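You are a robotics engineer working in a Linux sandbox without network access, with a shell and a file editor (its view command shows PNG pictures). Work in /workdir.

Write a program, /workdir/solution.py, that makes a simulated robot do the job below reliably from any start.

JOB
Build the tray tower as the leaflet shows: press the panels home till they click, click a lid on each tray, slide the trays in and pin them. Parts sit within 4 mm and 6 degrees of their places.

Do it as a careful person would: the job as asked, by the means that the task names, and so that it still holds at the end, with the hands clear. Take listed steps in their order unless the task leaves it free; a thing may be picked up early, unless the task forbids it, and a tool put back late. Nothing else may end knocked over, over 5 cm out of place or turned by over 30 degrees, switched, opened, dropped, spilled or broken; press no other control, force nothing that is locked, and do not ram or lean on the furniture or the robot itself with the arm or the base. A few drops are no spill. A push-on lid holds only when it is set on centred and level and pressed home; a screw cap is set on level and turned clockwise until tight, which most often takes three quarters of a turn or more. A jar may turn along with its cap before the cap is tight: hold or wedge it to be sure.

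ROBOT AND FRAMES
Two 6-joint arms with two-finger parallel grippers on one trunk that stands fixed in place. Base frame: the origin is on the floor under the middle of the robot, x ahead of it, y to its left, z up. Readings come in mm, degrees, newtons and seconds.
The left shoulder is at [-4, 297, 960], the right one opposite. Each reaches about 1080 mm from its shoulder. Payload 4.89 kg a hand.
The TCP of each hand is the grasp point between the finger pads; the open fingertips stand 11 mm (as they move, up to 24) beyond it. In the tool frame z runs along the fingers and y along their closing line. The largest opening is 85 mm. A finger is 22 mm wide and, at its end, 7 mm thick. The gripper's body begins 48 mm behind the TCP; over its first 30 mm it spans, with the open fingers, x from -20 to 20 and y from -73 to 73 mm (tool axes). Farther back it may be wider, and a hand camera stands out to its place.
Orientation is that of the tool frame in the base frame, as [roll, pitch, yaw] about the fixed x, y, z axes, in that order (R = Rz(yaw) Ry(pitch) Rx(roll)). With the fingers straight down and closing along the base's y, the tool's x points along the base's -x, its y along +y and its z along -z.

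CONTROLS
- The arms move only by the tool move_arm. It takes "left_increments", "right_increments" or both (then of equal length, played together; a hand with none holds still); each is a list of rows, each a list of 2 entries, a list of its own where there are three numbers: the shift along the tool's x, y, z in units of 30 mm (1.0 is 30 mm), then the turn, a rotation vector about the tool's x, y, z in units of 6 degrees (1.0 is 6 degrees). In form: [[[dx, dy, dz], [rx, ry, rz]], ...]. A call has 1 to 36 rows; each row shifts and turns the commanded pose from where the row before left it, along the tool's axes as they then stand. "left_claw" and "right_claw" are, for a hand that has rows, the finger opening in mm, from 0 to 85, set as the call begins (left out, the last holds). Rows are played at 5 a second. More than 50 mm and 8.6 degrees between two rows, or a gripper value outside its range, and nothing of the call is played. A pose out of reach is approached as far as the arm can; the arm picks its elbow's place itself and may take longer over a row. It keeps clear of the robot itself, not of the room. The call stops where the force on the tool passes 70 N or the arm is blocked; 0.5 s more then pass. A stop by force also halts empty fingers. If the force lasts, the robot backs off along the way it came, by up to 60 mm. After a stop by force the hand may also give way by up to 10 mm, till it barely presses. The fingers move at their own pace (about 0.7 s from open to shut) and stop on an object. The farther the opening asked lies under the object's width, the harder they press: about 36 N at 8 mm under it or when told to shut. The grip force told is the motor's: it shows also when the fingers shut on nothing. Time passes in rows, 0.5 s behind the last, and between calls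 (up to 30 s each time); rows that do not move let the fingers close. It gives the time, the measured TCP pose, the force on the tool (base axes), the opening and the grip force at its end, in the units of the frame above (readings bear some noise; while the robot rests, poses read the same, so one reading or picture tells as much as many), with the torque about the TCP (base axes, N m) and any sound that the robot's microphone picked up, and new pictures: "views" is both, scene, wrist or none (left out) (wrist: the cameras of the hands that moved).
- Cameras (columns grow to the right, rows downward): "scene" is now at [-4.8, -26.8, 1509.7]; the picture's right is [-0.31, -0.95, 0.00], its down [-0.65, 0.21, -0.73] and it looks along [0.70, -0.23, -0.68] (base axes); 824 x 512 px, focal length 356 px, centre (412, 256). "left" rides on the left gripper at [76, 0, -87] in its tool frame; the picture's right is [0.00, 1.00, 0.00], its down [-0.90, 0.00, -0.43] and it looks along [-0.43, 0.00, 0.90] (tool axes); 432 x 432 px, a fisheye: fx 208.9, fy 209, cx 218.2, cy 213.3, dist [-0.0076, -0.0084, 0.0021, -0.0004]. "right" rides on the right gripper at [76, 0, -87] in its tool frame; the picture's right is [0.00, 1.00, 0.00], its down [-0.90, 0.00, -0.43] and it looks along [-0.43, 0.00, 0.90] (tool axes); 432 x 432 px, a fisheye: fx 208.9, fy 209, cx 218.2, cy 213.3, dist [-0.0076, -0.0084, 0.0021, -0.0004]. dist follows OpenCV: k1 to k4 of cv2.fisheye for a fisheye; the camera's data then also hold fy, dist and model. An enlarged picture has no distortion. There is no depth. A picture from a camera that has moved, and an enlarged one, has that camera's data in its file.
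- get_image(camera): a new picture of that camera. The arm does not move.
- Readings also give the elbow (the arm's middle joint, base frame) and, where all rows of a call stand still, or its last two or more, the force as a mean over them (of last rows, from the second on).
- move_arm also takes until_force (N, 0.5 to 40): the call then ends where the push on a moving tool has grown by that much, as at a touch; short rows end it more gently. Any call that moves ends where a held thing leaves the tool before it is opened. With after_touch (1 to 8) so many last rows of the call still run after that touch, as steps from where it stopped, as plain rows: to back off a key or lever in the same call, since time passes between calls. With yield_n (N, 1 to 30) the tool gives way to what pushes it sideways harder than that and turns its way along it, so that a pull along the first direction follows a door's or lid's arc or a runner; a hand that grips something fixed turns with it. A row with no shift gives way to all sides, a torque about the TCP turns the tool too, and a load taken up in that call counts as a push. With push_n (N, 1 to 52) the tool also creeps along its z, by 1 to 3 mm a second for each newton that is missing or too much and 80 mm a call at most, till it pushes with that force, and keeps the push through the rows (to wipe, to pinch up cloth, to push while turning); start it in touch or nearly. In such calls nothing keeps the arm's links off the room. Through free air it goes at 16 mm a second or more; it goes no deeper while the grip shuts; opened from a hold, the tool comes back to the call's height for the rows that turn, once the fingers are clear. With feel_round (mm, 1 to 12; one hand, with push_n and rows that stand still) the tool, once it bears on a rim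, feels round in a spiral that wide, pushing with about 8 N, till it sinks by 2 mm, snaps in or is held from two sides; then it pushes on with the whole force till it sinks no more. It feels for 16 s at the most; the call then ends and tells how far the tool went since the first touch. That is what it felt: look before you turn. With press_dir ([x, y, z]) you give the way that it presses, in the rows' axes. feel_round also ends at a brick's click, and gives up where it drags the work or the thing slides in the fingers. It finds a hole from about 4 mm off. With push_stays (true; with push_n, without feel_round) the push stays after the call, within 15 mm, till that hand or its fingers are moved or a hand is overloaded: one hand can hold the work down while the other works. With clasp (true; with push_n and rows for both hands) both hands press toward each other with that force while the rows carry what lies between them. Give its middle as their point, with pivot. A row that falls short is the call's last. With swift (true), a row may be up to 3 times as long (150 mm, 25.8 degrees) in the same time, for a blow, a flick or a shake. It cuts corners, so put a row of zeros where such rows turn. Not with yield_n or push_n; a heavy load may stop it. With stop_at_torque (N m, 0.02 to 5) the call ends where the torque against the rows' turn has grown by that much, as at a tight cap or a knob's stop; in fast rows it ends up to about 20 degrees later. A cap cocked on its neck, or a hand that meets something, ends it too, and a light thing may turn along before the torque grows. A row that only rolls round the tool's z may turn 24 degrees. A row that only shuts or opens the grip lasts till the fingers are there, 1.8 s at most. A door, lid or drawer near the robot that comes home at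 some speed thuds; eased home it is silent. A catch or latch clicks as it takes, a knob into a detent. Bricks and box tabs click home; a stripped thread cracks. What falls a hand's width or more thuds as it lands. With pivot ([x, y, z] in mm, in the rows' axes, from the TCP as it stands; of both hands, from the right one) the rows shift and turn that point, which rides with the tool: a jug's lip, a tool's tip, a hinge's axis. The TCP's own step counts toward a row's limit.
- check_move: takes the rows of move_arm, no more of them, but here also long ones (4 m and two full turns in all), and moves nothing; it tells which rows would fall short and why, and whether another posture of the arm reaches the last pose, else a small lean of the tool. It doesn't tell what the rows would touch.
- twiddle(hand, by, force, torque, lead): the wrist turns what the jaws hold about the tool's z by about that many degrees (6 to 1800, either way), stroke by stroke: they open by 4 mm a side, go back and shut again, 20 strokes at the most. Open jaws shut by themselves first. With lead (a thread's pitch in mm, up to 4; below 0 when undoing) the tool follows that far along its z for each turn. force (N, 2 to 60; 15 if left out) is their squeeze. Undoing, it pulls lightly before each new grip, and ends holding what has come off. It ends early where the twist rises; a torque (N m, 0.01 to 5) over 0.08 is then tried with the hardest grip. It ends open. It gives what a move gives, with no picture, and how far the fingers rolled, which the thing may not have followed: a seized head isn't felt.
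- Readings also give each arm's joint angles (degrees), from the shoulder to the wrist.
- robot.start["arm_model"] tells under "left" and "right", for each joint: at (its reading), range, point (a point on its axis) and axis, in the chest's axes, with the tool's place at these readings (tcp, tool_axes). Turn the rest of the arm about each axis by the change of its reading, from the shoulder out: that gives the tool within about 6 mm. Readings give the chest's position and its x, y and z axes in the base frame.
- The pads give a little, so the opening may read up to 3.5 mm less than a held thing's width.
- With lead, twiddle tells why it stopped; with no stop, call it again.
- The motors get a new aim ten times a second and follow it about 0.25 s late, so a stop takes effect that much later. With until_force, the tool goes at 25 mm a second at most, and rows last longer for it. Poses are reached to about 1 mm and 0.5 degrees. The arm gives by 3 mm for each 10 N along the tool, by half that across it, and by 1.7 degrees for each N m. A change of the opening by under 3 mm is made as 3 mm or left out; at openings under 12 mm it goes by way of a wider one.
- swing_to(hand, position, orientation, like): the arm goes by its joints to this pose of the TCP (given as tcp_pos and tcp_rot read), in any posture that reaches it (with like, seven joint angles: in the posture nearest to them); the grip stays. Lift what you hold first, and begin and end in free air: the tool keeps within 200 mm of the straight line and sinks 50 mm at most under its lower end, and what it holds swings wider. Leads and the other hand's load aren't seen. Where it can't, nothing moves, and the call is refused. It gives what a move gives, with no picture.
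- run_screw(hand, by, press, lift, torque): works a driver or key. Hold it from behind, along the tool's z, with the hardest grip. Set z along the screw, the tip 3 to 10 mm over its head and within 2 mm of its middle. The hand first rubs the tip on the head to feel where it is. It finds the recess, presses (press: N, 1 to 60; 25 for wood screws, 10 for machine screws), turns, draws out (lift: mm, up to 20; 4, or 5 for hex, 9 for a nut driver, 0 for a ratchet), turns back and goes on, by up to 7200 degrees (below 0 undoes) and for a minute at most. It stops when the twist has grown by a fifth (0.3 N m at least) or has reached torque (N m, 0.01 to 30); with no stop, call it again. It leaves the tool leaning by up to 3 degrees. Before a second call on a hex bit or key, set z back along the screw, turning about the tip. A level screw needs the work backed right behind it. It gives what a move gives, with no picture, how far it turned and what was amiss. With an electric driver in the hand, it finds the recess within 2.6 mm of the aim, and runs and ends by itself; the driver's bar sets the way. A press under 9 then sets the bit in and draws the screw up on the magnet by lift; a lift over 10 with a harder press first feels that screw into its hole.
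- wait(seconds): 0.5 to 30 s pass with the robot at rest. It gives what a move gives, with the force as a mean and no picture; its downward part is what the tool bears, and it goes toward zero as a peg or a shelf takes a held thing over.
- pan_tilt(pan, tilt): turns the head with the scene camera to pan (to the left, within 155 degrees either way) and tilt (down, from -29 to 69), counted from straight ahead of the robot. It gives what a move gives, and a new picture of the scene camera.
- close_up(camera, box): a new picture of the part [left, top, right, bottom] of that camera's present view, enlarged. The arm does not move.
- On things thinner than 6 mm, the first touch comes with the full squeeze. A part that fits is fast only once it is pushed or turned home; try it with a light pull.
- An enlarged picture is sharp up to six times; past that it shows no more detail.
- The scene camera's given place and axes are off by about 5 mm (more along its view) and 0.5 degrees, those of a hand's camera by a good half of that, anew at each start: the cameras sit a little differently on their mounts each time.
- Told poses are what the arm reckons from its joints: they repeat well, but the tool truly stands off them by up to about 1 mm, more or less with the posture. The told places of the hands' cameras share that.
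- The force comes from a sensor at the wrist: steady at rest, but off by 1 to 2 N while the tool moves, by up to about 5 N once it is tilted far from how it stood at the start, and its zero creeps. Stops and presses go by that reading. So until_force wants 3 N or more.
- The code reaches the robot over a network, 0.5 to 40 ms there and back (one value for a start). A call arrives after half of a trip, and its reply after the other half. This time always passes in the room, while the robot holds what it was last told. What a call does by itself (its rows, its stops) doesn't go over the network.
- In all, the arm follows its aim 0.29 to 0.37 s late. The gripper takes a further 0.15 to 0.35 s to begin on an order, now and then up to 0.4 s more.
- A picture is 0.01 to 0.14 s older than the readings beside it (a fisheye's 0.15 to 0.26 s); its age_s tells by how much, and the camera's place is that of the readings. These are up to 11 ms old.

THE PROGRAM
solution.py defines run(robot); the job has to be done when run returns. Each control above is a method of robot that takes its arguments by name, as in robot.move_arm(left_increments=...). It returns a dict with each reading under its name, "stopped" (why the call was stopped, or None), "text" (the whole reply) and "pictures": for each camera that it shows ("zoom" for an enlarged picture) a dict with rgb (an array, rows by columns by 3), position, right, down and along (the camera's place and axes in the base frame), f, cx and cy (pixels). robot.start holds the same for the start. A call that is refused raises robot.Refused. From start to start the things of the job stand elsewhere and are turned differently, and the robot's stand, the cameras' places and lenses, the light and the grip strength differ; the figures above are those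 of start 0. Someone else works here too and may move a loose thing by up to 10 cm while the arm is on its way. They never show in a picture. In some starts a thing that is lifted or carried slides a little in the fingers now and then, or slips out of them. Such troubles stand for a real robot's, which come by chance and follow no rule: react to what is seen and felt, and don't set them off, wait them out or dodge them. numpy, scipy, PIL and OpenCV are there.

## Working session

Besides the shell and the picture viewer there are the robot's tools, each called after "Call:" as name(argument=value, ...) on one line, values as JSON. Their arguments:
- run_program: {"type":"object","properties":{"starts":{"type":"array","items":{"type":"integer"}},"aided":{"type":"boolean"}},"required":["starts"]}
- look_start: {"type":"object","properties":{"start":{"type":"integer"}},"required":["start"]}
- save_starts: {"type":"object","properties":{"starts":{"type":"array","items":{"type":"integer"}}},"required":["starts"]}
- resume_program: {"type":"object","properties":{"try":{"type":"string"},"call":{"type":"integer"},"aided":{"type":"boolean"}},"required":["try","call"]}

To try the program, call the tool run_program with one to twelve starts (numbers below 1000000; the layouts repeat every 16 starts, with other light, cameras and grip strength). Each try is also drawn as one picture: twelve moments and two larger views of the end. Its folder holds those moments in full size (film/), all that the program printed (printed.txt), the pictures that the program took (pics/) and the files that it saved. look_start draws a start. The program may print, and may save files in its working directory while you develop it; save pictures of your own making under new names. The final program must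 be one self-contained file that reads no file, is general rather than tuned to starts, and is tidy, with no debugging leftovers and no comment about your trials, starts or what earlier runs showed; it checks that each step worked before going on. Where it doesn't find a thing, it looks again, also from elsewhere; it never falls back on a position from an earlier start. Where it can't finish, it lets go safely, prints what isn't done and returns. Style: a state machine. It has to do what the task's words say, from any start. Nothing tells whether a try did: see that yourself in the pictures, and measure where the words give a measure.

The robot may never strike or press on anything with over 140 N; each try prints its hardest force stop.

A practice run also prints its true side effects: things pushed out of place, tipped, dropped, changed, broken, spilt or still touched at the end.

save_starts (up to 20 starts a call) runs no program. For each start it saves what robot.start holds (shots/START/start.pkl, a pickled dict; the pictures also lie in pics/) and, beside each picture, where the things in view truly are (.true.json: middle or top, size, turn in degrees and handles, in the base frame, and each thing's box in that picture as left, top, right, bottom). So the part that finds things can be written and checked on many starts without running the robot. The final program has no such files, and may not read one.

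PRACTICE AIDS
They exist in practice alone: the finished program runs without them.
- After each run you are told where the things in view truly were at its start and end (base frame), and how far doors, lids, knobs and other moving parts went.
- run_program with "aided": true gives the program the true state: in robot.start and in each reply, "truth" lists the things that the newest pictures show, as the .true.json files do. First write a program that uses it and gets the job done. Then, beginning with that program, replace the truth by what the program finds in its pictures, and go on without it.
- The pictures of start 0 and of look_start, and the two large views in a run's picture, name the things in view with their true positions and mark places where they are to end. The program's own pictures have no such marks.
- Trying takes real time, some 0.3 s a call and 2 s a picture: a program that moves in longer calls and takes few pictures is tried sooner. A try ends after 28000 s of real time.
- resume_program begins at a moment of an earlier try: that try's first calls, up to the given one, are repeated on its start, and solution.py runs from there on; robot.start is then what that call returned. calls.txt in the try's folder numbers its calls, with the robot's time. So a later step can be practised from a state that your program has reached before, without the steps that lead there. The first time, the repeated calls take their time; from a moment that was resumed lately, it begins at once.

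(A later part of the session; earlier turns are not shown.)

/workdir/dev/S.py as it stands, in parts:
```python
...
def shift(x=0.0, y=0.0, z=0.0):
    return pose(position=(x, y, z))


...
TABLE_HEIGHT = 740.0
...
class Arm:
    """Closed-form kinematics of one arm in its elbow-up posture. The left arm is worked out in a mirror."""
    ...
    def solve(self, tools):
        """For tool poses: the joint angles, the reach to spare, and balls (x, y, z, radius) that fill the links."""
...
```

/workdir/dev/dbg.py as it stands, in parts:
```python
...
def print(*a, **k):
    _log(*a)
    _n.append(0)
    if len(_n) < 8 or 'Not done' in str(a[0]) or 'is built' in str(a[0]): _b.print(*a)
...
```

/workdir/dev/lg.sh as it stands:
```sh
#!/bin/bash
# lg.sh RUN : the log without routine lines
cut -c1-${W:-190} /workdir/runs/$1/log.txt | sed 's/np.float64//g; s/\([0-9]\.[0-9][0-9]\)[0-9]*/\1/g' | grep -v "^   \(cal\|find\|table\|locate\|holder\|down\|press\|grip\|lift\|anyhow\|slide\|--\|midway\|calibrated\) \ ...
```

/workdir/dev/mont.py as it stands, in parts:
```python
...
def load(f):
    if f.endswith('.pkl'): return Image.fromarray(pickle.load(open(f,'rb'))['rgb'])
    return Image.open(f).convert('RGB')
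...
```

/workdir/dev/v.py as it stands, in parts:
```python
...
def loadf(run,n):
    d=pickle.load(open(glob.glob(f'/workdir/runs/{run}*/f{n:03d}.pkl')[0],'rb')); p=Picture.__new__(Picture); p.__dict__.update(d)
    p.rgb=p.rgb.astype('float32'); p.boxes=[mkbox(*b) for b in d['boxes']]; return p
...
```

```bash
cd /workdir; for s in 20 29; do echo == $s; grep -n "" runs/032_start$s/log.txt | grep -v "   locate\|   find\|   holder\|   cal \|   table" | awk 'NR<=400' | cut -c1-170 | awk '/down/{c++; if(c>14) next} !/down/{c=0} {print}' | tail -45; wc -l runs/032_start$s/log.txt; tail -3 runs/032_start$s/log.txt | cut -c1-170; tail -3 runs/032_start$s/calls.txt | cut -c1-300; done
```

```text
== 20
452:   down [ 91.31 -15.57 186.01] [ 0.7  0.6 -1.1] 
453:     * move_arm stopped in row 4 (right hand): the arm was blocked (forearm on something outside); the commanded pose is now the measured one []
454:   down [ 92.51 -15.78 186.64] [ 0.6  1.2 -1.2] 
455:   down [ 91.92 -15.78 187.28] [ 0.7  1.1 -1.3] 
456:   down [ 91.05 -15.69 187.4 ] [ 0.6  0.9 -1.1] 
457:     * move_arm stopped in row 4 (right hand): the arm was blocked (forearm on something outside); the commanded pose is now the measured one []
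458:   down [ 92.35 -16.31 188.32] [ 0.4  1.1 -1.3] 
459:   down [ 91.31 -16.6  188.77] [ 0.7  1.  -1.4] 
460:   down [ 90.28 -16.61 189.51] [ 0.3  1.5 -1.1] 
461:   down [ 89.39 -16.41 189.75] [ 0.8  1.3 -1. ] 
462:     * move_arm stopped in row 4 (right hand): the arm was blocked (forearm on something outside); the commanded pose is now the measured one []
463:   down [ 91.02 -16.73 189.94] [ 0.7  1.2 -1.2] 
464:   down [ 90.52 -17.14 190.46] [ 0.1  1.1 -1.2] 
465:   down [ 89.74 -16.94 190.98] [ 0.2  1.1 -1. ] 
466:     * move_arm stopped in row 3 (right hand): the arm was blocked (forearm on something outside); the commanded pose is now the measured one []
467:   down [ 91.1  -16.83 191.52] [ 0.9  0.9 -0.6] 
468:   down [ 91.27 -17.03 191.73] [ 0.9  0.8 -1. ] 
469:   down [ 90.19 -17.14 192.15] [ 0.9  1.5 -1.2] 
470:     * move_arm stopped in row 3 (right hand): the arm was blocked (forearm on something outside); the commanded pose is now the measured one []
471:   down [ 91.9  -17.14 192.59] [ 1.2  1.5 -1.3] 
472:   down [ 90.9  -17.35 193.19] [ 0.4  1.3 -1.2] 
473:   down [ 90.42 -17.15 193.5 ] [ 0.2  1.  -1.4] 
474:   down [ 89.56 -17.02 193.98] [ 0.4  0.8 -1.1] 
475:   down [ 89.28 -16.71 194.39] [ 0.2  1.1 -1.1] 
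476:     * move_arm stopped in row 2 (right hand): the arm was blocked (forearm on something outside); the commanded pose is now the measured one []
477:   down [ 90.46 -16.82 194.17] [ 0.   1.3 -0.9] 
478:   down [ 89.93 -16.72 194.68] [ 0.9  1.4 -1.1] 
479:   down [ 88.79 -16.91 195.33] [ 0.8  1.6 -1.4] 
480:   down [ 87.92 -16.61 195.66] [ 0.5  1.1 -1. ] 
481:   down [ 86.48 -16.6  196.3 ] [ 0.3  1.7 -1.4] 
482:     * move_arm stopped in row 3 (right hand): the arm was blocked (forearm on something outside); the commanded pose is now the measured one []
483:   down [ 87.99 -16.71 196.57] [ 0.4  0.9 -1.2] 
484:   down [ 87.14 -16.7  197.11] [ 0.7  1.5 -0.9] 
485:   down [ 85.99 -16.41 197.4 ] [ 0.5  1.1 -0.9] 
486:   down [ 84.74 -16.5  197.65] [ 0.4  1.1 -1. ] 
487:   down [ 84.42 -16.41 197.83] [ 0.6  1.2 -1.3] 
488:     * move_arm stopped in row 4 (right hand): the arm was blocked (forearm on something outside); the commanded pose is now the measured one []
489:   down [ 84.55 -16.79 198.8 ] [ 1.2  1.8 -1.8] 
490:   down [ 83.69 -16.72 198.95] [ 0.6  1.6 -1.4] 
491:   down [ 82.64 -16.91 199.19] [ 0.3  1.5 -1.3] 
492:   down [ 81.61 -16.39 200.05] [ 0.7  1.4 -1. ] 
493:   down [ 80.78 -16.49 200.26] [ 0.4  1.3 -1.2] 
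494:   down [ 80.86 -16.63 199.96] [ 0.6  1.5 -1.1] 
495:     * move_arm stopped in row 3 (right hand): the arm was blocked (forearm on something outside); the commanded pose is now the measured one []
496:   down [ 82.19 -16.84 200.05] [ 0.5  1.8 -1.1] 
26631 runs/032_start20/log.txt
     * move_arm stopped in row 4 (right hand): the arm was blocked (forearm on something outside); the commanded pose is now the measured one []
   down [ -90.19 -166.87  216.5 ] [1.9 5.5 0.8] 
   down [ -90.22 -166.84  216.5 ] [1.7 4.8 1.6] 
21835 29956.2 s move_arm
21836 29957.7 s move_arm
21837 29959.1 s move_arm
== 29
354:     * move_arm stopped in row 4 (right hand): the arm was blocked (forearm on something outside); the commanded pose is now the measured one []
355:   down [ 49.07 -15.84 207.32] [-0.2  1.5 -4.5] 
356:   down [ 46.94 -16.25 207.01] [ 0.1  0.7 -3.4] 
357:     * move_arm stopped in row 4 (right hand): the arm was blocked (forearm on something outside); the commanded pose is now the measured one []
358:   down [ 47.54 -15.97 207.84] [-0.7  2.  -2.8] 
359:   down [ 46.83 -15.84 208.72] [-0.6  1.2 -3.4] 
360:     * move_arm stopped in row 4 (right hand): the arm was blocked (forearm on something outside); the commanded pose is now the measured one []
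361:   down [ 48.61 -16.14 209.58] [-0.5  0.9 -4.1] 
362:   down [ 47.54 -16.04 210.09] [-0.6  0.8 -3.9] 
363:     * move_arm stopped in row 4 (right hand): the arm was blocked (forearm on something outside); the commanded pose is now the measured one []
364:   down [ 41.9  -17.76 220.08] [ 0.2  0.8 -3.4] 
365:   down [ 41.67 -17.64 215.72] [ 0.6  1.4 -3.4] 
366:   down [ 41.57 -17.64 211.22] [ 0.   1.5 -2.9] 
367:   down [ 40.6  -17.55 211.03] [-0.3  1.1 -2.6] 
368:   down [ 39.3  -17.43 211.48] [ 0.2  1.5 -3.3] 
369:     * move_arm stopped in row 4 (right hand): the arm was blocked (forearm on something outside); the commanded pose is now the measured one []
370:   down [ 40.94 -17.74 212.1 ] [ 0.   1.5 -3.3] 
371:   down [ 39.8  -17.43 212.64] [ 0.   1.5 -3.6] 
372:     * move_arm stopped in row 4 (right hand): the arm was blocked (forearm on something outside); the commanded pose is now the measured one []
373:   down [ 40.8  -17.84 213.47] [ 0.1  1.7 -3.8] 
374:   down [ 39.39 -17.82 213.81] [ 0.3  1.6 -3.2] 
375:     * move_arm stopped in row 4 (right hand): the arm was blocked (forearm on something outside); the commanded pose is now the measured one []
376:   down [ 40.27 -17.52 214.44] [ 0.3  1.7 -3.9] 
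377:   down [ 39.04 -17.61 214.77] [ 0.1  1.6 -3.7] 
378:     * move_arm stopped in row 4 (right hand): the arm was blocked (forearm on something outside); the commanded pose is now the measured one []
379:   down [ 39.7  -17.51 215.4 ] [ 0.1  1.3 -3.9] 
380:   down [ 38.26 -17.5  216.04] [ 0.2  1.9 -4.1] 
381:     * move_arm stopped in row 4 (right hand): the arm was blocked (forearm on something outside); the commanded pose is now the measured one []
382:   down [ 40.07 -17.78 216.79] [-0.2  1.7 -3.9] 
383:   down [ 38.55 -17.89 216.99] [ 0.3  1.4 -3.6] 
384:     * move_arm stopped in row 4 (right hand): the arm was blocked (forearm on something outside); the commanded pose is now the measured one []
385:   down [ 39.26 -17.67 217.54] [-0.1  2.  -3.4] 
386:   down [ 38.64 -17.38 217.94] [-0.5  1.6 -3.7] 
387:   down [ 38.74 -17.38 217.94] [-0.3  1.6 -3.7] 
388:   down [ 38.74 -17.38 217.94] [-0.5  1.7 -3.2] 
389:   down [ 38.74 -17.38 217.94] [-0.4  1.7 -3.3] 
390:   down [ 38.74 -17.38 217.94] [-0.5  1.8 -3.4] 
391:   down [ 38.74 -17.38 217.94] [-0.3  1.6 -3.2] 
392:   down [ 38.74 -17.38 217.94] [-0.3  1.7 -3.6] 
393:   down [ 38.74 -17.38 217.94] [-0.3  1.8 -3.6] 
394:   down [ 38.74 -17.38 217.94] [-0.5  1.7 -3.4] 
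395:   down [ 38.74 -17.38 217.94] [-0.3  1.8 -3.6] 
396:   down [ 38.74 -17.38 217.94] [-0.2  1.7 -3.8] 
397:   down [ 38.74 -17.38 217.94] [-0.4  1.7 -3.5] 
398:   down [ 38.74 -17.38 217.94] [-0.4  1.5 -3.8] 
21593 runs/032_start29/log.txt
   down [ 39.52 -17.46 217.97] [-6.6  2.9 -3.7] 
   down [ 39.52 -17.46 217.97] [-6.7  2.9 -3.5] 
   down [ 39.52 -17.46 217.97] [-6.3  3.2 -3.7] 
21462 29946.7 s move_arm
21463 29948.1 s move_arm
21464 29949.5 s move_arm
```

```bash
cd /workdir && cat src/f_motion.py; grep -n "while " src/*.py
```

```text
# ---------------------------------------------------------------- what is where, and moving among it

class Setback(Exception):
    """A step did not go as planned."""


class NoWay(Setback):
    """A hand has no clear way to a pose; it has not moved."""


class Thing:
    """A part. It stands by itself, or rides on its parent: another part or a hand."""

    def __init__(self, name, kind=None):
        self.name, self.kind = name, kind or name
        self.parent, self.offset, self.children = None, None, []
        self.doubt = 0.0     # how far its place may be off
        self.last = None     # where it was before it went missing
        self.losses = 0      # how often it has gone missing since it was last picked up
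        self.fallen = False  # it lies or leans anyhow, or was picked up so
        self.fitted = False  # it has been checked in its final seat

    @property
    def shape(self):
        stands = self.parent is None and self.known and slant(self.place) < 20
        return (FALLEN_SHAPES if self.fallen and not stands else SHAPES)[self.kind]

    @property
    def place(self):
        return self.offset if self.parent is None else self.parent.place @ self.offset

    @property
    def root(self):
        return self.parent.root if isinstance(self.parent, Thing) else self

    @property
    def known(self):
        return self.root.offset is not None

    def put(self, offset, parent=None):
        if isinstance(self.parent, Thing):
            self.parent.children.remove(self)
        self.parent, self.offset = parent, None if offset is None else squared(offset)
        if isinstance(parent, Thing):
            parent.children.append(self)

    @property
    def middle(self):
        return apply(self.place, self.shape.middle)

    def go_missing(self):
        self.last, self.losses = self.place, self.losses + 1
        self.put(None)

    @contextmanager
    def imagined(self, offset, parent=None):
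        before = self.offset, self.parent
        self.put(offset, parent)
        try:
            yield
        finally:
            self.put(*before)

    def family(self):
        return [self] + [thing for child in self.children for thing in child.family()]

    def members(self):
        """The shapes of this part and of all that rides on it, with their poses in its frame."""
        return [(self.shape, EYE)] + [(shape, child.offset @ offset)
                                      for child in self.children for shape, offset in child.members()]

    def wire(self):
        return np.vstack([apply(offset, shape.wire) for shape, offset in self.members()])

    def boxes(self, grow=0.0):
        return placed_boxes(self.shape, self.place.tobytes(), grow)


@lru_cache(maxsize=500)
def placed_boxes(shape, place, grow):
    return [box.placed(np.frombuffer(place).reshape(4, 4), grow) for box in shape.boxes]


class Room:
    """The table with the wall at its right edge, and the things on it."""

    def __init__(self, things):
        self.table = Thing("table")
        self.things = things
        self.bumps = []   # tool poses at which a travelling hand met something

    def standing(self):
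        """The things that stand on the table by themselves."""
        return [thing for thing in self.things if thing.parent is None and thing.known]

    def missing(self):
        return [thing for thing in self.things if thing.parent is None and not thing.known]

    def fallen(self):
        """The things that lie or lean anyhow, the uppermost first."""
        return sorted((thing for thing in self.standing() if thing.fallen), key=lambda thing: -thing.middle[2])

    def boxes(self, without=(), grow=0.0):
        return [box for thing in self.things if thing.known and thing not in without for box in thing.boxes(grow)]

    def keep_out(self):
        """The next table and the back of this one; all of it, as long as something tall has not been found."""
        depth, width = TABLE_SIZE
        zones = [Box((0, depth), (width + 15, 2 * width), (-20, 150)),
                 Box((depth - 40, depth), (0, 2 * width), (0, 900))]
        missing = {thing.kind for thing in self.missing()}
        if missing & {"rack", "block", "base"} or (missing & set(HOLDERS) and not self.fallen()):
            zones.append(Box((0, depth), (0, width), (-20, 185)))
        if "leaflet" in missing:
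            zones.append(Box((430, depth), (150, width), (0, 280)))
        return [zone.placed(self.table.place) for zone in zones]

    def margins(self, hand, tools, gap, load=None, ignore=(), beside=(), zones=True):
        """For each tool pose, the room to spare before the arm, the hand or its load meets a limit.

        load is a thing with its pose in the tool frame. Things in ignore count for nothing; those in beside
        are worked on: the load may touch them, the pads may graze them, and the rest of the hand may come close.
        """
        tools = np.asarray(tools)
        joints, spare, balls = hand.arm.solve(tools)
        low, high = hand.arm.limits.T
        centres, radii = balls[..., :3], balls[0, :, 3]
        to_table = inv(self.table.place)
        on_table = apply(to_table, centres)
        margins = [3 * np.minimum(joints - low - 4, high - joints - 4).min(axis=1), spare - 7,
                   3 * (62 - np.abs(joints[:, 4] - 90)),
                   (on_table[..., 1] - radii - 7 - self.table.doubt).min(axis=1),
                   (on_table[..., 2] - radii - 12).min(axis=1),
                   (np.hypot(centres[..., 0], centres[..., 1]) - radii - 130).min(axis=1)]
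        if np.min(margins) < -25:
            return np.min(margins, axis=0)

        points, slack = gripper_points(round(gap))
        touching = slack < 2
        pads = np.flatnonzero(touching)
        if load:
            wire = apply(load[1], load[0].wire())
            points, slack = np.vstack([points, wire]), np.r_[slack, np.full(len(wire), 1.5)]
            touching = np.r_[touching, np.ones(len(wire), bool)]
            ignore = list(ignore) + load[0].family()
        points = points @ tools[:, :3, :3].transpose(0, 2, 1) + tools[:, None, :3, 3]
        on_table = apply(to_table, points)
        wall = on_table[..., 1] - self.table.doubt
        margins += [np.where(touching, 4 * wall, wall - 8).min(axis=1),
                    np.where(touching, 10 * on_table[..., 2] + 35, 4 * (on_table[..., 2] - slack)).min(axis=1)]

        other = hand.other.resting_balls()
        margins += [[ball_gap(some, other, radii) - 30 for some in centres],
                    [min(ball_gap(some[::7], other) - 30, ball_gap(some[::7], own[:24]) - 12)
                     for some, own in zip(points, balls)]]

        things = [thing for thing in self.things if thing.known and thing not in ignore]
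        worked_on = Boxes(box for thing in things if thing in beside for box in thing.boxes())
        rest = Boxes([box for thing in things if thing not in beside for box in thing.boxes(thing.root.doubt)]
                     + (self.keep_out() if zones else []))
        margins += [rest.clearance(centres, radii + 12), worked_on.clearance(centres, radii + 12),
                    rest.clearance(points, slack), 4 * worked_on.clearance(points[:, ~touching], slack[~touching], 8),
                    15 * worked_on.clearance(points[:, pads], 0, 1) + 15]
        return np.min(margins, axis=0)

    def margin(self, *args, **options):
        return self.margins(*args, **options).min()

    def route(self, hand, start, goal, gap, load):
        """Tool poses from start to goal, clear of everything; None if there is no way."""
        ends = [self.margin(hand, [end], gap, load) for end in (start, goal)]
        if ends[1] < -3:
            return None

        def attempt(stops):
            path = [start]
            for stop in stops:
                leg = glide(hand.arm, path[-1], stop)
                if leg is None:
                    return None
                path += leg
            places = np.array(path)[:, :3, 3]
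            if any(np.linalg.norm(place - bump[:3, 3]) < min(40, np.linalg.norm(place - places[0]))
                   for bump in self.bumps for place in places):
                return None
            needed = np.minimum(12, np.min([end - 1.5 + 0.1 * np.linalg.norm(places - tool[:3, 3], axis=1)
                                            for end, tool in zip(ends, (start, goal))], axis=0))
            for some in (slice(2, None, 5), slice(None)):
                if len(path[some]) and np.any(self.margins(hand, path[some], gap, load) < needed[some]):
                    return None
            return path

        def raised(tool, height, back=0.0):
            toward = unit((hand.foot - tool[:3, 3]) * (1, 1, 0))
            return shift(*(back * toward + (0, 0, max(height - tool[2, 3], 0)))) @ tool

        def ways():
            yield [goal]
            top = max(start[2, 3], goal[2, 3])
            for back, rise in itertools.product((0, 50), (0, 25, 50, 80, 120, 170, 230)):
                yield [raised(start, top + rise, back), raised(goal, top + rise, back), goal]
            chance = np.random.default_rng(0)
            for _ in range(150):
                height = top + chance.uniform(0, 220)
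                middle = (start[:3, 3] + goal[:3, 3]) / 2 + chance.uniform(-160, 160, 3)
                via = shift(middle[0], middle[1], height) @ pointing(chance.uniform(-180, 180), chance.uniform(-15, 15))
                yield [raised(start, chance.uniform(start[2, 3], height), chance.choice((0, 40))), via,
                       raised(goal, chance.uniform(goal[2, 3], height), chance.choice((0, 40))), goal]

        return next(filter(None, map(attempt, ways())), None)


def ball_gap(points, balls, radii=0.0):
    """The least distance between balls round the points and other balls (x, y, z, radius)."""
    return ((cdist(points, balls[:, :3]) - balls[:, 3]).min(axis=1) - radii).min()


@lru_cache(maxsize=None)
def gripper_points(gap):
    """Points on the gripper, and the distance that each is to keep from things."""
    wires = [box.wire(8 if i < 2 else 16) for i, box in enumerate(gripper_boxes(gap))]
    return np.vstack(wires), np.hstack([np.full(len(wire), 1.5 if i < 2 else 4.0) for i, wire in enumerate(wires)])


def line(start, goal, step):
    """Evenly spaced poses on the straight way, without the start."""
    spin = Rotation.from_matrix(start[:3, :3].T @ goal[:3, :3]).as_rotvec(degrees=True)
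    way = goal[:3, 3] - start[:3, 3]
    count = int(max(1, np.ceil(max(np.linalg.norm(way) / step, np.linalg.norm(spin) / min(step, 7)))))
    return [shift(*(way * share)) @ start @ from_twist(np.r_[0, 0, 0, spin * share])
            for share in np.arange(1, count + 1) / count]


def glide(arm, start, goal):
    """Poses on the straight way that ease in and out, rolling the way round that the wrist allows."""
    axis = np.cross(start[:3, 2], goal[:3, 2])
    swing = unit(axis) * np.degrees(np.arctan2(np.linalg.norm(axis), start[:3, 2] @ goal[:3, 2]))
    roll = heading(inv(from_twist(np.r_[0, 0, 0, swing]) @ start) @ goal)
    way = goal[:3, 3] - start[:3, 3]
    if max(np.linalg.norm(way), abs(roll), np.linalg.norm(swing)) < 0.01:
        return []
    for total in (roll, roll - np.copysign(360, roll)):
        count = 1 + int(1.4 * max(np.linalg.norm(way) / 44, np.hypot(total, np.linalg.norm(swing)) / 8)) + 1
        time = np.arange(1, count + 1) / count
        path = [pose(from_twist(np.r_[0, 0, 0, swing * share])[:3, :3] @ start[:3, :3], start[:3, 3] + way * share)
                @ turn("z", total * share) for share in time - 0.45 * np.sin(2 * np.pi * time) / (2 * np.pi)]
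        if np.abs(np.diff(arm.solve(np.array([start] + path))[0][:, 5])).max() < 90:
            return path
    return None


class Hand:
    """One arm with its gripper and camera."""

    def __init__(self, name, link, room):
        self.name, self.link, self.room = name, link, room
        start = link.robot.start
        self.arm = Arm(start["arm_model"][name], np.array(start["chest position"]))
        self.foot = self.arm.foot * self.arm.mirror
        self.lens = Picture(start["pictures"][name])
        self.correction = EYE
        self.calibrated = False
        self.usable = True
        self.aim = self.place
        self.rest, self.rest_balls = None, None
        self.other = None
        self.load = None
        self.pinch = None   # the point, in the tool frame, about which the load can swing

    @property
    def place(self):
        reading = self.link.reading
        return pose(Rotation.from_euler("xyz", reading[self.name + "_tcp_rot"], degrees=True).as_matrix(),
                    reading[self.name + "_tcp_pos"])

    @property
    def gap(self):
        return float(np.clip(self.link.reading[self.name + "_finger_gap"], 0, OPEN))

    @property
    def force(self):
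        return np.array(self.link.reading[self.name + "_ft_force"])

    def carrying(self):
        return self.load and (self.load, self.load.offset)

    def balls(self, tool):
        body = [np.r_[apply(tool, centre), radius] for centre, radius in
                (((0, 0, -10), 62), ((0, 0, -70), 78), ((80, 0, -100), 30))]
        return np.vstack([self.arm.solve(tool)[2], body])

    def resting_balls(self):
        """The room that this arm takes up while the other one works."""
        return self.balls(self.place) if self.rest is None else self.rest_balls

    def rests_at(self, tool):
        self.rest, self.rest_balls = tool, self.balls(tool)

    def play(self, path, gap=None, still=1, free=True, **options):
        """Runs through the poses. Returns why the robot stopped, or None. free: the tool touches nothing."""
        path = list(path)
        path += [path[-1] if path else self.aim] * still
        if gap is not None:
            options[self.name + "_claw"] = float(np.clip(gap, 0, OPEN))
        stopped = None
        while path and not stopped:
            rows = []
            for tool in path[:36]:
                twist = to_twist(inv(self.aim) @ tool)
                rows.append([(twist[:3] / 30).tolist(), (twist[3:] / 6).tolist()])
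                self.aim = tool
            path = path[36:]
            stopped = self.link.call("move_arm", **{self.name + "_increments": rows}, **options)["stopped"]
        distance, angle = difference(self.aim, self.place)
        if stopped or "push_n" in options or (free and (distance > 3 or angle > 1.2)):
            self.aim = self.place
        elif free:
            self.aim = self.aim @ from_twist(0.25 * to_twist(inv(self.aim) @ self.place))
        return stopped

    def slide_by(self, way, step=5.0, **options):
        """Shifts the tool in a straight line, maybe in touch with something."""
        return self.play(line(self.aim, shift(*way) @ self.aim, step), free=False, **options)

    def settle(self, goal, point):
        """Creeps up on the goal until the point, given in the tool frame, is where it belongs."""
        self.play(line(self.aim, goal, 5))
        for _ in range(4):
            miss = apply(goal, point) - apply(self.place, point)
            if np.linalg.norm(miss * (1, 1, 0.5)) < 0.3:
                return
            self.play([shift(*(0.8 * miss)) @ self.aim], free=False)

    def travel(self, goal, gap=None):
        """Goes to the goal round everything that is known."""
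        if gap is not None and gap < self.gap - 10:
            self.play([], gap)
        for _ in range(2):
            path = self.room.route(self, self.aim, goal, max(gap or 0, self.gap), self.carrying())
            if path is None:
                raise NoWay(f"the {self.name} hand finds no clear way")
            stopped = self.play(path[1:], gap)
            if stopped:
                if "left the tool" not in stopped:
                    self.room.bumps.append(self.place)
                raise Setback(f"the {self.name} hand was stopped on its way: {stopped}")
            distance, angle = difference(goal, self.place)
            if distance < 3 and angle < 1.5:
                return
        raise Setback(f"the {self.name} hand does not get to its goal")

    def rise(self, height):
        """Goes straight up until the hand and its load are this high over the table, if the arm reaches."""
        lowest = self.aim[2, 3] - 25
        if self.load:
            lowest = min(lowest, apply(self.load.place, self.load.wire())[:, 2].min())
        if lowest < TABLE_HEIGHT + height:
            path = line(self.aim, shift(z=TABLE_HEIGHT + height - lowest) @ self.aim, 15)
            margins = np.array([self.room.margin(self, [tool], self.gap, ignore=self.room.things, zones=False)
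                                for tool in path])
            self.play(itertools.compress(path, np.cumprod(margins > min(0, margins[0] - 2))))

    def face(self, point, views, bearing=None, above=15.0):
        """Goes to the first of the views of the point that it can reach: (yaw, pitch, distance) of the camera.

        The yaw counts from the bearing, or else from the line between the shoulder and the point. The point comes
        to lie the given angle above the picture's middle, away from the fingers.
        """
        if bearing is None:
            bearing = np.degrees(np.arctan2(point[1] - self.foot[1], point[0] - self.foot[0]))
        for yaw, pitch, distance in views:
            tool = pointing(bearing + yaw, pitch + above - CAMERA_TILT)
            sight = tool @ CAMERA @ turn("x", above)
            tool = shift(*(point - distance * sight[:3, 2] - sight[:3, 3])) @ tool
            if self.room.margin(self, [tool], self.gap, self.carrying()) > 10:
                with suppress(NoWay):
                    self.travel(tool)
                    return True
        return False

    def picture(self, points=None):
        """The whole picture of this hand's camera, or an enlarged one of the points."""
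        self.lens.frame = self.place @ CAMERA @ self.correction
        boxes = [box.placed(self.place, 1.5) for box in gripper_boxes(self.gap)[:-1]]
        return Picture(self.link.picture(self.name, self.lens, points), self.correction, boxes,
                       self.other.resting_balls())


class Link:
    """The calls to the robot, with its latest readings and the clicks that it has heard."""

    def __init__(self, robot):
        self.robot = robot
        self.reading = dict(robot.start)
        self.clicks = 0

    def call(self, control, **arguments):
        try:
            reply = getattr(self.robot, control)(**arguments)
        except self.robot.Refused as refusal:
            raise Setback(f"{control} was refused: {refusal}") from refusal
        self.reading.update(reply)
        self.clicks += sum(text.count("snap") + text.count("click")
                           for text in reply["text"].splitlines() if text.startswith("heard"))
        return reply

    def picture(self, camera, view, points):
        if points is None:
            return self.call("get_image", camera=camera)["pictures"][camera]
        pixels = view.project(points)
        size = np.array(view.rgb.shape[1::-1])
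        reach = size if view.bend is None else 0.85 * view.focal
        low = np.maximum(np.maximum(pixels.min(axis=0) - 5, view.middle - reach), 0)
        high = np.minimum(np.minimum(pixels.max(axis=0) + 5, view.middle + reach), size - 1)
        if np.any(high - low < 12):
            raise Setback(f"the {camera} camera does not face what it is to look at")
        return self.call("close_up", camera=camera, box=np.r_[low, high].astype(int).tolist())["pictures"]["zoom"]
src/e_survey.py:284:        while len(points) and len(heads) < 8:
src/f_motion.py:295:        """The room that this arm takes up while the other one works."""
src/f_motion.py:308:        while path and not stopped:
src/i_builder.py:42:        while state is not State.DONE:
src/i_builder.py:169:        while self.gone_in()[2] > depth:
src/i_builder.py:326:        while self.link.clicks == clicks:
```

```bash
cd /workdir && for s in 20 29; do echo == $s; n=$(grep -n "blocked" runs/032_start$s/log.txt | head -1 | cut -d: -f1); head -$((n+10)) runs/032_start$s/log.txt | grep -v "   locate\|   find\|   holder\|   cal \|   table" | cut -c1-200 | tail -36; done; cat src/d_arm.py; W=170 dev/lg.sh 032_start26 | head -70
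```

```text
== 20
   lift 36.00 [0.7 0.1 0. ] 
   -- CARRY 198.10 
   load lid 3 firm [-1.47  0.74  0.04  0.02  0.01  0.05] 0.76 0.76 0.76 46 TRUE-prior [-40.5  -0.8  65.4] -fit [-39.   -1.6  65.4] tilt 0 103.80 #16.0
   -- LAY 211.70 
   down [ 0.42  0.47 15.89] [-0.3  0.5  0.5] 
   down [ 0.22  0.37 11.69] [0.1 0.3 0.3] 
   down [ 1.32 -0.13  7.09] [-0.4  0.3  0.2] 
   down [ 1.22 -0.13  3.19] [-0.2  0.7  0.2] 
   down [ 1.22 -0.23 -1.81] [0.4 0.9 0. ] 
   down [ 1.02 -0.33 -2.51] [ 0.1  0.9 -0.2] 
   down [ 1.22 -0.43 -3.61] [0.1 0.6 0.1] 
   down [ 1.02 -0.23 -6.01] [-0.4  0.7  0.3] 
   down [ 1.42 -0.33 -6.51] [0.4 0.6 0. ] 
   down [ 1.36 -0.21 -7.81] [-0.3  0.5  0. ] 
   down [ 1.01 -0.74 -8.06] [-0.3  0.6  0.3] 
   down [ 1.15 -0.12 -8.66] [-0.1  0.6 -0.1] 
   down [ 1.39 -0.65 -8.76] [-0.2  0.4 -0.2] 
   down [ 1.63  0.07 -9.1 ] [-0.4  0.4  0.2] 
   down [ 1.92 -0.83 -9.6 ] [-0.3  0.7  0.2] 
   down [ 2.32 -1.34 -9.55] [-0.2  0.5  0.4] 
   down [ 2.41 -0.84 -9.95] [-0.7  0.4 -0.2] 
   down [ 2.81 -0.85 -9.63] [-0.6  1.   0.2] 
   down [ 3.2  -0.86 -9.93] [-0.5  0.9  0.1] 
   down [  3.49  -0.76 -10.27] [-0.4  1.  -0.1] 
   down [ 3.58 -0.76 -9.97] [-0.2  0.7 -0.6] 
     * move_arm stopped in row 2 (right hand): the arm was blocked (forearm on something outside); the commanded pose is now the measured one []
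   down [7.3  4.94 3.04] [ 0.1  0.2 -1. ] 
   down [ 7.49  4.94 -0.06] [ 0.2  0.9 -0.3] 
   down [ 7.54  5.16 -2.26] [-0.3  0.2 -0.5] 
   down [ 7.39  5.03 -3.36] [-0.2  0.5  0.1] 
   down [ 7.73  4.96 -4.35] [-0.2  0.3 -0.4] 
   down [ 8.03  5.16 -5.1 ] [ 0.   0.6 -0.1] 
   down [ 8.12  5.65 -6.3 ] [-0.1  0.3 -0.1] 
   down [ 8.02  5.45 -7.  ] [ 0.3  0.3 -0.7] 
   down [ 7.91  5.75 -7.8 ] [ 0.2  0.6 -0.4] 
   down [ 8.6   6.74 -7.74] [-0.2  1.   0.4] 
== 29
   -- PLAN 65.80 
NOTOSS lid 2 side 2
   -- PLAN 65.80 
NOTOSS lid 2 side 2
   -- PLAN 65.80 
TOSS lid 3 side
   -- PICK 65.80 
   grip 36.00 [-2.1  1.   6.3] 
   lift 36.00 [-1.8  1.7  2.8] 
   -- CARRY 87.80 
   load lid 3 firm [-1.54 -0.54 -0.79 -0.04  0.11  0.05] 0.92 0.92 0.91 46 TRUE-prior [-1.3 -0.2 -1. ] -fit [ 0.2  0.4 -0.2] tilt 104 104.20 #10.0
   -- LAY 101.30 
   down [-0.47  0.33 15.91] [0.5 0.  0.2] 
   down [-0.17  0.43 11.81] [ 0.  -0.1  0.1] 
   down [-0.37  0.03  6.71] [-0.1  0.3  0.8] 
   down [-0.18  0.13  2.81] [0.  0.6 0.7] 
   down [-0.17 -0.17 -0.79] [0.4 0.3 0.8] 
   down [-0.37 -0.07 -2.69] [0.6 0.  1.2] 
   down [-0.37  0.13 -3.79] [0.6 0.  0.4] 
   down [ 0.63 -0.37 -5.19] [0.6 0.1 0.7] 
   down [ 0.63 -0.47 -6.39] [0.5 0.  0.8] 
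   down [ 0.82 -0.68 -6.94] [0.3 0.  0.5] 
   down [ 0.9  -0.69 -6.48] [ 0.4 -0.2  0.7] 
   down [ 0.59 -0.7  -5.92] [ 0.1 -0.1  0.9] 
   down [ 0.87 -0.71 -5.46] [0.2 0.  0.9] 
     * move_arm stopped in row 2 (right hand): the arm was blocked (forearm on something outside); the commanded pose is now the measured one []
   down [ 0.76 -0.82 -4.6 ] [0.4 0.2 0.8] 
   down [ 0.84 -0.83 -4.04] [0.3 0.4 0.4] 
   down [ 0.87 -1.01 -3.38] [0.9 0.3 0.3] 
     * move_arm stopped in row 2 (right hand): the arm was blocked (forearm on something outside); the commanded pose is now the measured one []
   down [ 1.86 -0.82 -2.68] [ 0.4 -0.1  0.6] 
   down [ 1.85 -0.83 -2.12] [0.4 0.1 0.4] 
   down [ 1.98 -1.11 -1.76] [0.3 0.1 0.3] 
     * move_arm stopped in row 2 (right hand): the arm was blocked (forearm on something outside); the commanded pose is now the measured one []
   down [ 2.15 -1.02 -1.09] [0.6 0.5 0. ] 
   down [ 2.14 -1.03 -0.53] [0.6 0.1 0.4] 


# ---------------------------------------------------------------- the shape of the robot

HANDS = ("left", "right")
CAMERA_TILT = 25.5
CAMERA = shift(76.4, 0, -86.4) @ turn("y", -CAMERA_TILT) @ turn("z", 90)
OPEN = 85.0


def fingertip(gap):
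    """How far the fingertips stand beyond the TCP at this opening."""
    return 11 + 0.95 * (np.sqrt(57.15 ** 2 - (gap / 2 - 5) ** 2) - 43.1)


def gripper_boxes(gap):
    """The gripper in the tool frame; the first two boxes are the finger pads."""
    tip, half = fingertip(gap), gap / 2
    pads, rest = [], []
    for side in (1, -1):
        pads.append(Box((-11, 11), (side * half, side * (half + 7.5)), (tip - 38, tip)))
        rest.append(Box((-8, 8), (side * (half + 7), side * (half + 14)), (tip - 41, tip - 6)))
        rest.append(Box((-14, 14), (side * (half + 2), side * (half + 33)), (tip - 56, tip - 40)))
        for near, far in (((half + 8, tip - 47), (13, -80)), ((half + 26, tip - 50), (half / 3 + 50, tip - 101))):
            dy, dz = side * (far[0] - near[0]), far[1] - near[1]
            link = shift(0, side * near[0], near[1]) @ turn("x", np.degrees(np.arctan2(dz, dy)))
            rest.append(Box((-19, 19), (-5, np.hypot(dy, dz) + 5), (-7, 7), link))
    rest += [Box((-8, 8), (-27, 27), (-70, -48)), Box((-15, 15), (-27, 27), (-70, -54)),
             Box((-18, 18), (-41, 41), (-100, -66)),
             Box((-37, 37), (-26, 26), (-150, -99)), Box((-26, 26), (-37, 37), (-150, -99)),
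             Box((-56, -32), (-17, 17), (-127, -83))]
    camera = Box((-14, 14), (-13, 13), (-29, -1), CAMERA)
    return pads + rest + [camera]


def ball_chain(start, end, radius, count):
    share = np.linspace(0, 1, count)[:, None]
    centres = start[..., None, :] * (1 - share) + end[..., None, :] * share
    return np.concatenate([centres, np.full(centres.shape[:-1] + (1,), float(radius))], axis=-1)


class Arm:
    """Closed-form kinematics of one arm in its elbow-up posture. The left arm is worked out in a mirror."""

    def __init__(self, model, chest):
        points, axes = np.array(model["point"]), np.array(model["axis"])
        self.mirror = np.array([1, -np.sign(points[0, 1]), 1])
        self.foot = (points[0] + chest) * self.mirror
        across = axes[1]
        level = points - np.outer(points @ across, across)
        self.upper = np.linalg.norm(level[3] - level[1])
        self.fore = np.linalg.norm(level[4] - level[3])
        self.offsets = np.abs((points[[1, 4, 5]] - points[0]) @ across)
        self.wrist = abs((points[6] - points[5]) @ axes[5])
        self.hand = abs((np.array(model["tcp"]) - points[5]) @ axes[6])
        self.limits = np.array(model["range"])[[0, 1, 3, 4, 5, 6]]

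    def solve(self, tools):
        """For tool poses: the joint angles, the reach to spare, and balls (x, y, z, radius) that fill the links."""
        x_axis, z_axis, tcp = (tools[..., :3, i] * self.mirror for i in (0, 2, 3))
        centre = tcp - self.hand * z_axis
        span = centre - self.foot
        flat_span = np.maximum(np.hypot(span[..., 0], span[..., 1]), self.offsets[2] + 1)
        pan = np.arctan2(span[..., 1], span[..., 0]) - np.arcsin(self.offsets[2] / flat_span)
        ahead = np.stack([np.cos(pan), np.sin(pan), 0 * pan], axis=-1)
        inward = np.cross(UP, ahead)
        link = unit(np.cross(z_axis, inward))
        wrist = centre - self.wrist * link - self.offsets[2] * inward
        out, up = dot(wrist - self.foot, ahead), (wrist - self.foot)[..., 2]
        length = np.hypot(out, up)
        cosine = (length ** 2 - self.upper ** 2 - self.fore ** 2) / (2 * self.upper * self.fore)
        bend = np.arccos(np.clip(cosine, -1, 1))
        lift = np.arctan2(out, up) - np.arctan2(self.fore * np.sin(bend), self.upper + self.fore * np.cos(bend))
        pitch = lift + bend + np.arctan2(link[..., 2], dot(link, ahead))
        swing = np.arccos(np.clip(dot(z_axis, inward), -1, 1))
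        roll = np.arctan2(dot(np.cross(-link, x_axis), z_axis), dot(-link, x_axis))
        joints = np.degrees(np.stack([pan, lift, bend, pitch, swing, roll], axis=-1))
        elbow = self.foot + self.upper * (np.sin(lift)[..., None] * ahead + np.cos(lift)[..., None] * UP)
        shoulder_in, fore_in, wrist_in = (offset * inward for offset in self.offsets)
        balls = np.concatenate([
            ball_chain(self.foot + shoulder_in, elbow + shoulder_in, 58, 8),
            ball_chain(elbow + 25 * inward, elbow + 145 * inward, 62, 3),
            ball_chain(elbow + fore_in, wrist + fore_in, 43, 10),
            ball_chain(wrist - 13 * inward, wrist + wrist_in, 45, 5),
            ball_chain(wrist + wrist_in - 15 * link, centre, 44, 4),
            ball_chain(centre - 20 * z_axis, centre + 80 * z_axis, 43, 5)], axis=-2)
        balls[..., :3] *= self.mirror
        return joints, self.upper + self.fore - length, balls
TOSS lid 2 side
   load lid 2 firm [-1.33  0.18 -1.3   0.02 -0.03  0.1 ] 0.95 0.95 0.94 48 TRUE-prior [-1.1 -0.2  0.5] -fit [ 0.3 -0.4  1.8] tilt 104 104.00 #9.0
RIGHTED ('lid 2', 'side') 118.9
TOSS lid 2 side
pick: the lid 2 is not where it was
   hunt lid 2 ((1.0), 306, array([ 611.02, -100.02,  747.66]), (179.63)) #14.0
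   examine lid 2 3 ((1.0), 300, array([611.13, -99.97, 748.25]), (179.82)) TRUE-prior [ -9.1   2.1 -15.8] -fit [ -9.1   2.1 -15.8] tilt 11
   move lid 2 None right (90, 54, 71, 10, True, (0, 0, 10), array([[ 1.  , -0.  ,  0.  ,  0.  ],
       [-0.  ,  0.34,  0.94, 28.95],
       [-0.  , -0.94,  0.34, 41.35],
       [ 0.  ,  0.  ,  0.  ,  1.  ]])) 30.00 14.47 
   load lid 2 firm [ 0.09 -0.18  0.11 -0.03  0.12  0.11] 0.88 0.88 0.86 72 TRUE-prior [0.9 0.5 0.9] -fit [0.8 0.6 0.9] tilt 180 180.00 #19.0
   load lid 2 firm [ 0.27 -2.06  1.83 -0.03 -0.63  0.33] 0.88 0.88 0.72 90 TRUE-prior [-0.1  0.   2. ] -fit [-0.  2.  0.] tilt 70 69.40 #20.0
RIGHTED ('lid 2', 'side') 224.2
TOSS lid 2 side
     * move_arm stopped in row 11 (right hand): the held thing left the tool; the commanded pose is now the measured one []
carry: the right hand was stopped on its way: stopped in row 11 (right hand): the held thing left the tool; the commanded pose is now the measured one
RIGHTED ('lid 2', 'side') 257.0
TOSS lid 3 side
   load lid 3 slid [ 3.53  0.55 -2.15  0.06 -2.7  -0.01] 0.15 0.34 0.31 48 TRUE-prior [-0.5  0.1  0.5] -fit [-2.9 -0.4  2.2] tilt 104 101.20 #25.0
RIGHTED ('lid 3', 'side') 311.9
TOSS lid 3 side
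pick: the lid 3 is not held as it should be
RIGHTED ('lid 3', 'side') 343.1
TOSS top side
   load top firm [ 0.04 -0.74  4.52  0.1  -1.64  0.11] 0.79 0.79 0.68 173 TRUE-prior [-68.9 -14.5  27.3] -fit [-68.3 -13.7  22.6] tilt 0 102.40 #30.0
RIGHTED ('top', 'side') 406.1
TOSS top side
pick: the top is not where it was
   hunt top ((0.98), 618, array([601.68,   4.92, 753.7 ]), (179.88)) #34.1
   examine top 3 ((0.98), 618, array([601.63,   5.03, 753.33]), (179.45)) TRUE-prior [ -2.4 -12.1  -0.6] -fit [ -2.4 -12.1  
   move lid 1 green right (10, 36, 53, 3.0, False, (0, 0, 10), None) 21.83 13.92 
   load lid 1 firm [ 0.21 -0.23 -0.59  0.09 -0.02 -0.1 ] 1.00 1.00 1.00 87 TRUE-prior [118.   46.7  35.8] -fit [117.8  47.   36.4] tilt 0 0.30 #42.0
   load lid 1 firm [ 0.49 -0.16  0.5   0.03 -0.12 -0.  ] 1.00 1.00 1.00 87 TRUE-prior [111.6  46.4   0.2] -fit [111.1  46.6  -0.3] tilt 0 0.40 #43.0
     * move_arm None ['heard: snap']
   home [-0.59  0.95  0.68] [-4.5 -0.8 15.7] 
   move green base right (10, 36, 53, 4.0, False, (0, 0, 10), None) 13.79 20.22 
   load green firm [ 0.61  0.02  0.   -0.27 -0.08  0.  ] 0.92 0.92 0.89 174 TRUE-prior [ 169.1 -138.    37.3] -fit [ 168.6 -138.2   37.3] tilt 0 0.20 #48.0
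   load green firm [-0.28 -0.09  0.3  -0.03 -0.17 -0.07] 0.92 0.92 0.87 173 TRUE-prior [ 161.4 -151.8    0.1] -fit [ 161.8 -151.7   -0.3] tilt 0 0.40 #49.0
   tray green [-0.51  2.07 -0.24 -0.   -0.01 -0.05] 0.66 0.75 182 [0.18 0.17 0.44] #51.1
The tray tower is built and pinned.
```

View /workdir/runs/032_start29/film.png

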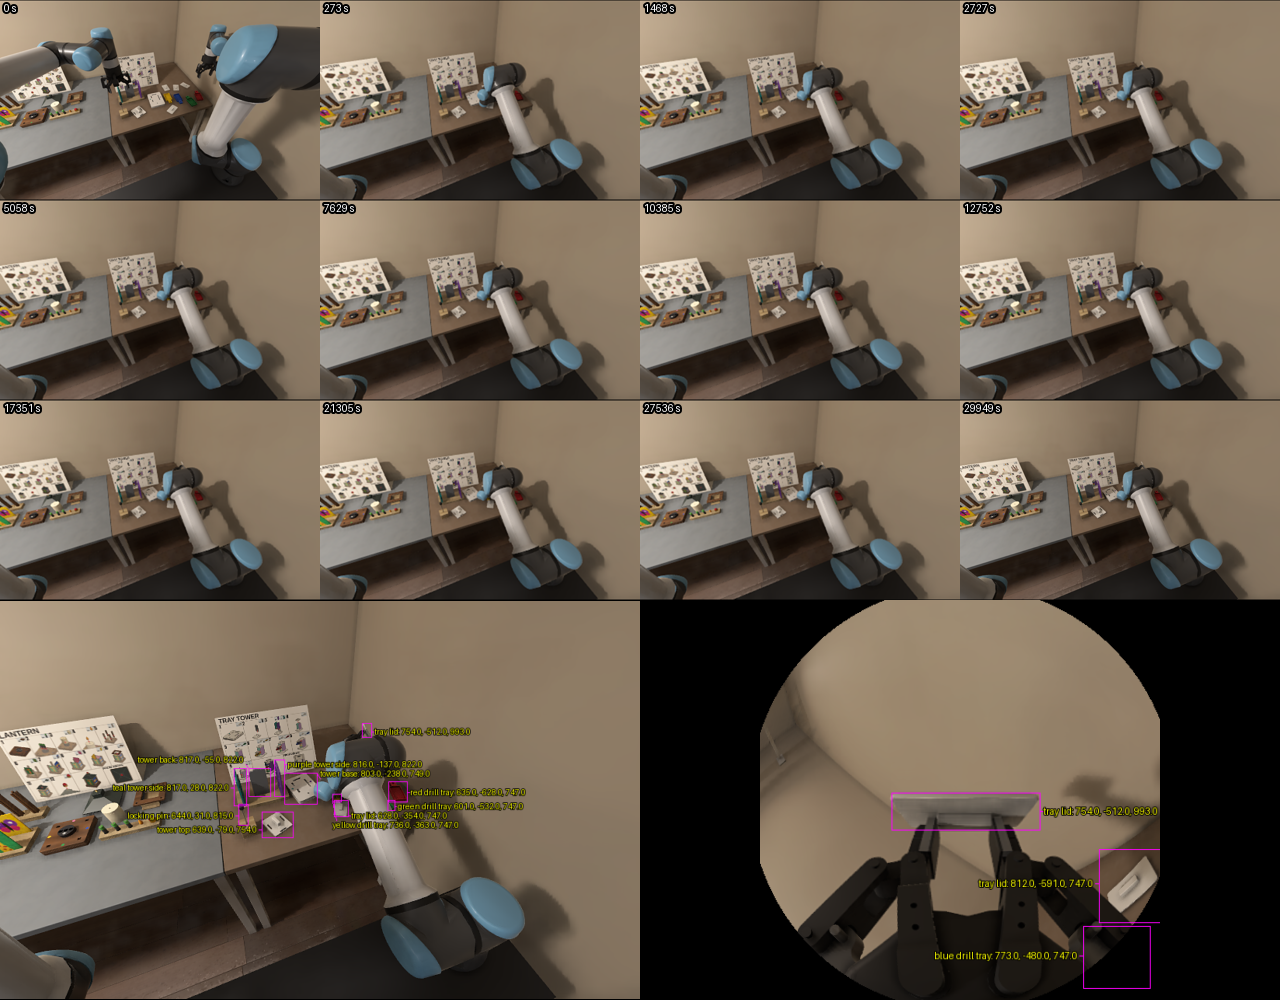

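```bash
cd /workdir && sed -n 278,290p src/e_survey.py; cat dev/util.py | head -30; cat > dev/x5.py <<'E'
from v import *
for run,n,start,touch in (('032_start29',10,29,-3),('032_start20',16,20,-2)):
    p=loadf(run,n); held=p.fits[0]['held']; tool=held[0]
    import os
    f=f'/workdir/shots/{start}/start.pkl'
    if not os.path.exists(f): f=f'/workdir/shots/{start%16}/start.pkl'
    st=pickle.load(open(f,'rb')); arm=Arm(st['arm_model']['right'],np.array(st['chest position']))
    t=shift(z=-35+touch)@tool
    j,sp,b=arm.solve(t[None]); c=b[0,:,2]-b[0,:,3]-TABLE_HEIGHT
    print(f,t.round(2),j.round(0),c.round(0),b[0,c.argmin()].round(0),sep='\n')
E
cd dev && python3 x5.py; du -sh /workdir/runs; df -h /workdir | tail -1
```

```text
    def seeds(self, count):
        """Poses in all directions round the spots that look the most like its head."""
        points = self.chance.uniform(0, self.AREA + (PIN_LENGTH,), (1500000, 3))
        support = sum(self.signs(view, points, self.colours[np.argmax(self.spots[:, 2])]) for view in self.views)
        points = points[np.argsort(-support)[:3000]]
        heads = []
        while len(points) and len(heads) < 8:
            near = np.linalg.norm(points - points[0], axis=1) < 20
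            heads.append(points[near][:20].mean(axis=0))
            points = points[~near]
        heads = np.repeat(heads, count // 2, axis=0)
        turns = Rotation.from_quat(self.chance.normal(size=(len(heads), 4)))
        return turns, heads - turns.apply((0, 0, PIN_LENGTH - PIN_HEAD / 2))
import sys,time,pickle,json,glob; sys.path.insert(0,'/workdir/dev')
from S import *; import S
from xlib import tcp, down
from rect import loadp, rect; from mont import mont; from show import overlay
from PIL import Image, ImageDraw
np.set_printoptions(precision=2,suppress=True,linewidth=170)
def start(s): return pickle.load(open(f'/workdir/shots/{s}/start.pkl','rb'))
def truth(s):
    T={}
    for c in ['scene','left','right']:
        for t in json.load(open(f'/workdir/shots/{s}/pics/000_{c}.true.json'))['things']: T[(t['name'],tuple(t['centre']))]=t
    return list(T.values())
/workdir/shots/13/start.pkl
[[   0.22   -0.87    0.45  696.5 ]
 [  -0.38   -0.5    -0.78 -472.4 ]
 [   0.9    -0.     -0.44  776.1 ]
 [   0.      0.      0.      1.  ]]
[[   0.   57.  108.  210.  141. -142.]]
[162. 195. 228. 261. 294. 327. 359. 392. 388. 388. 388. 407. 365. 323. 281. 239. 197. 155. 113.  71.  29.  27.  27.  27.  27.  27.  17.  44.  71.  99. 108.  97.  86.
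  75.  64.]
[ 508. -284.  801.   44.]
/workdir/shots/4/start.pkl
[[   0.22   -0.87    0.45  830.4 ]
 [  -0.38   -0.5    -0.78 -418.8 ]
 [   0.9     0.     -0.44  776.7 ]
 [   0.      0.      0.      1.  ]]
[[   5.   64.   82.  187.  144. -137.]]
[162. 188. 215. 241. 268. 294. 320. 347. 343. 343. 343. 362. 325. 289. 253. 217. 180. 144. 108.  72.  35.  33.  33.  33.  33.  33.  25.  50.  75. 100. 109.  98.  87.
  76.  65.]
[ 636. -238.  809.   44.]
5.6G	/workdir/runs
/dev/vda        252G  7.1G   75G   9% /
```

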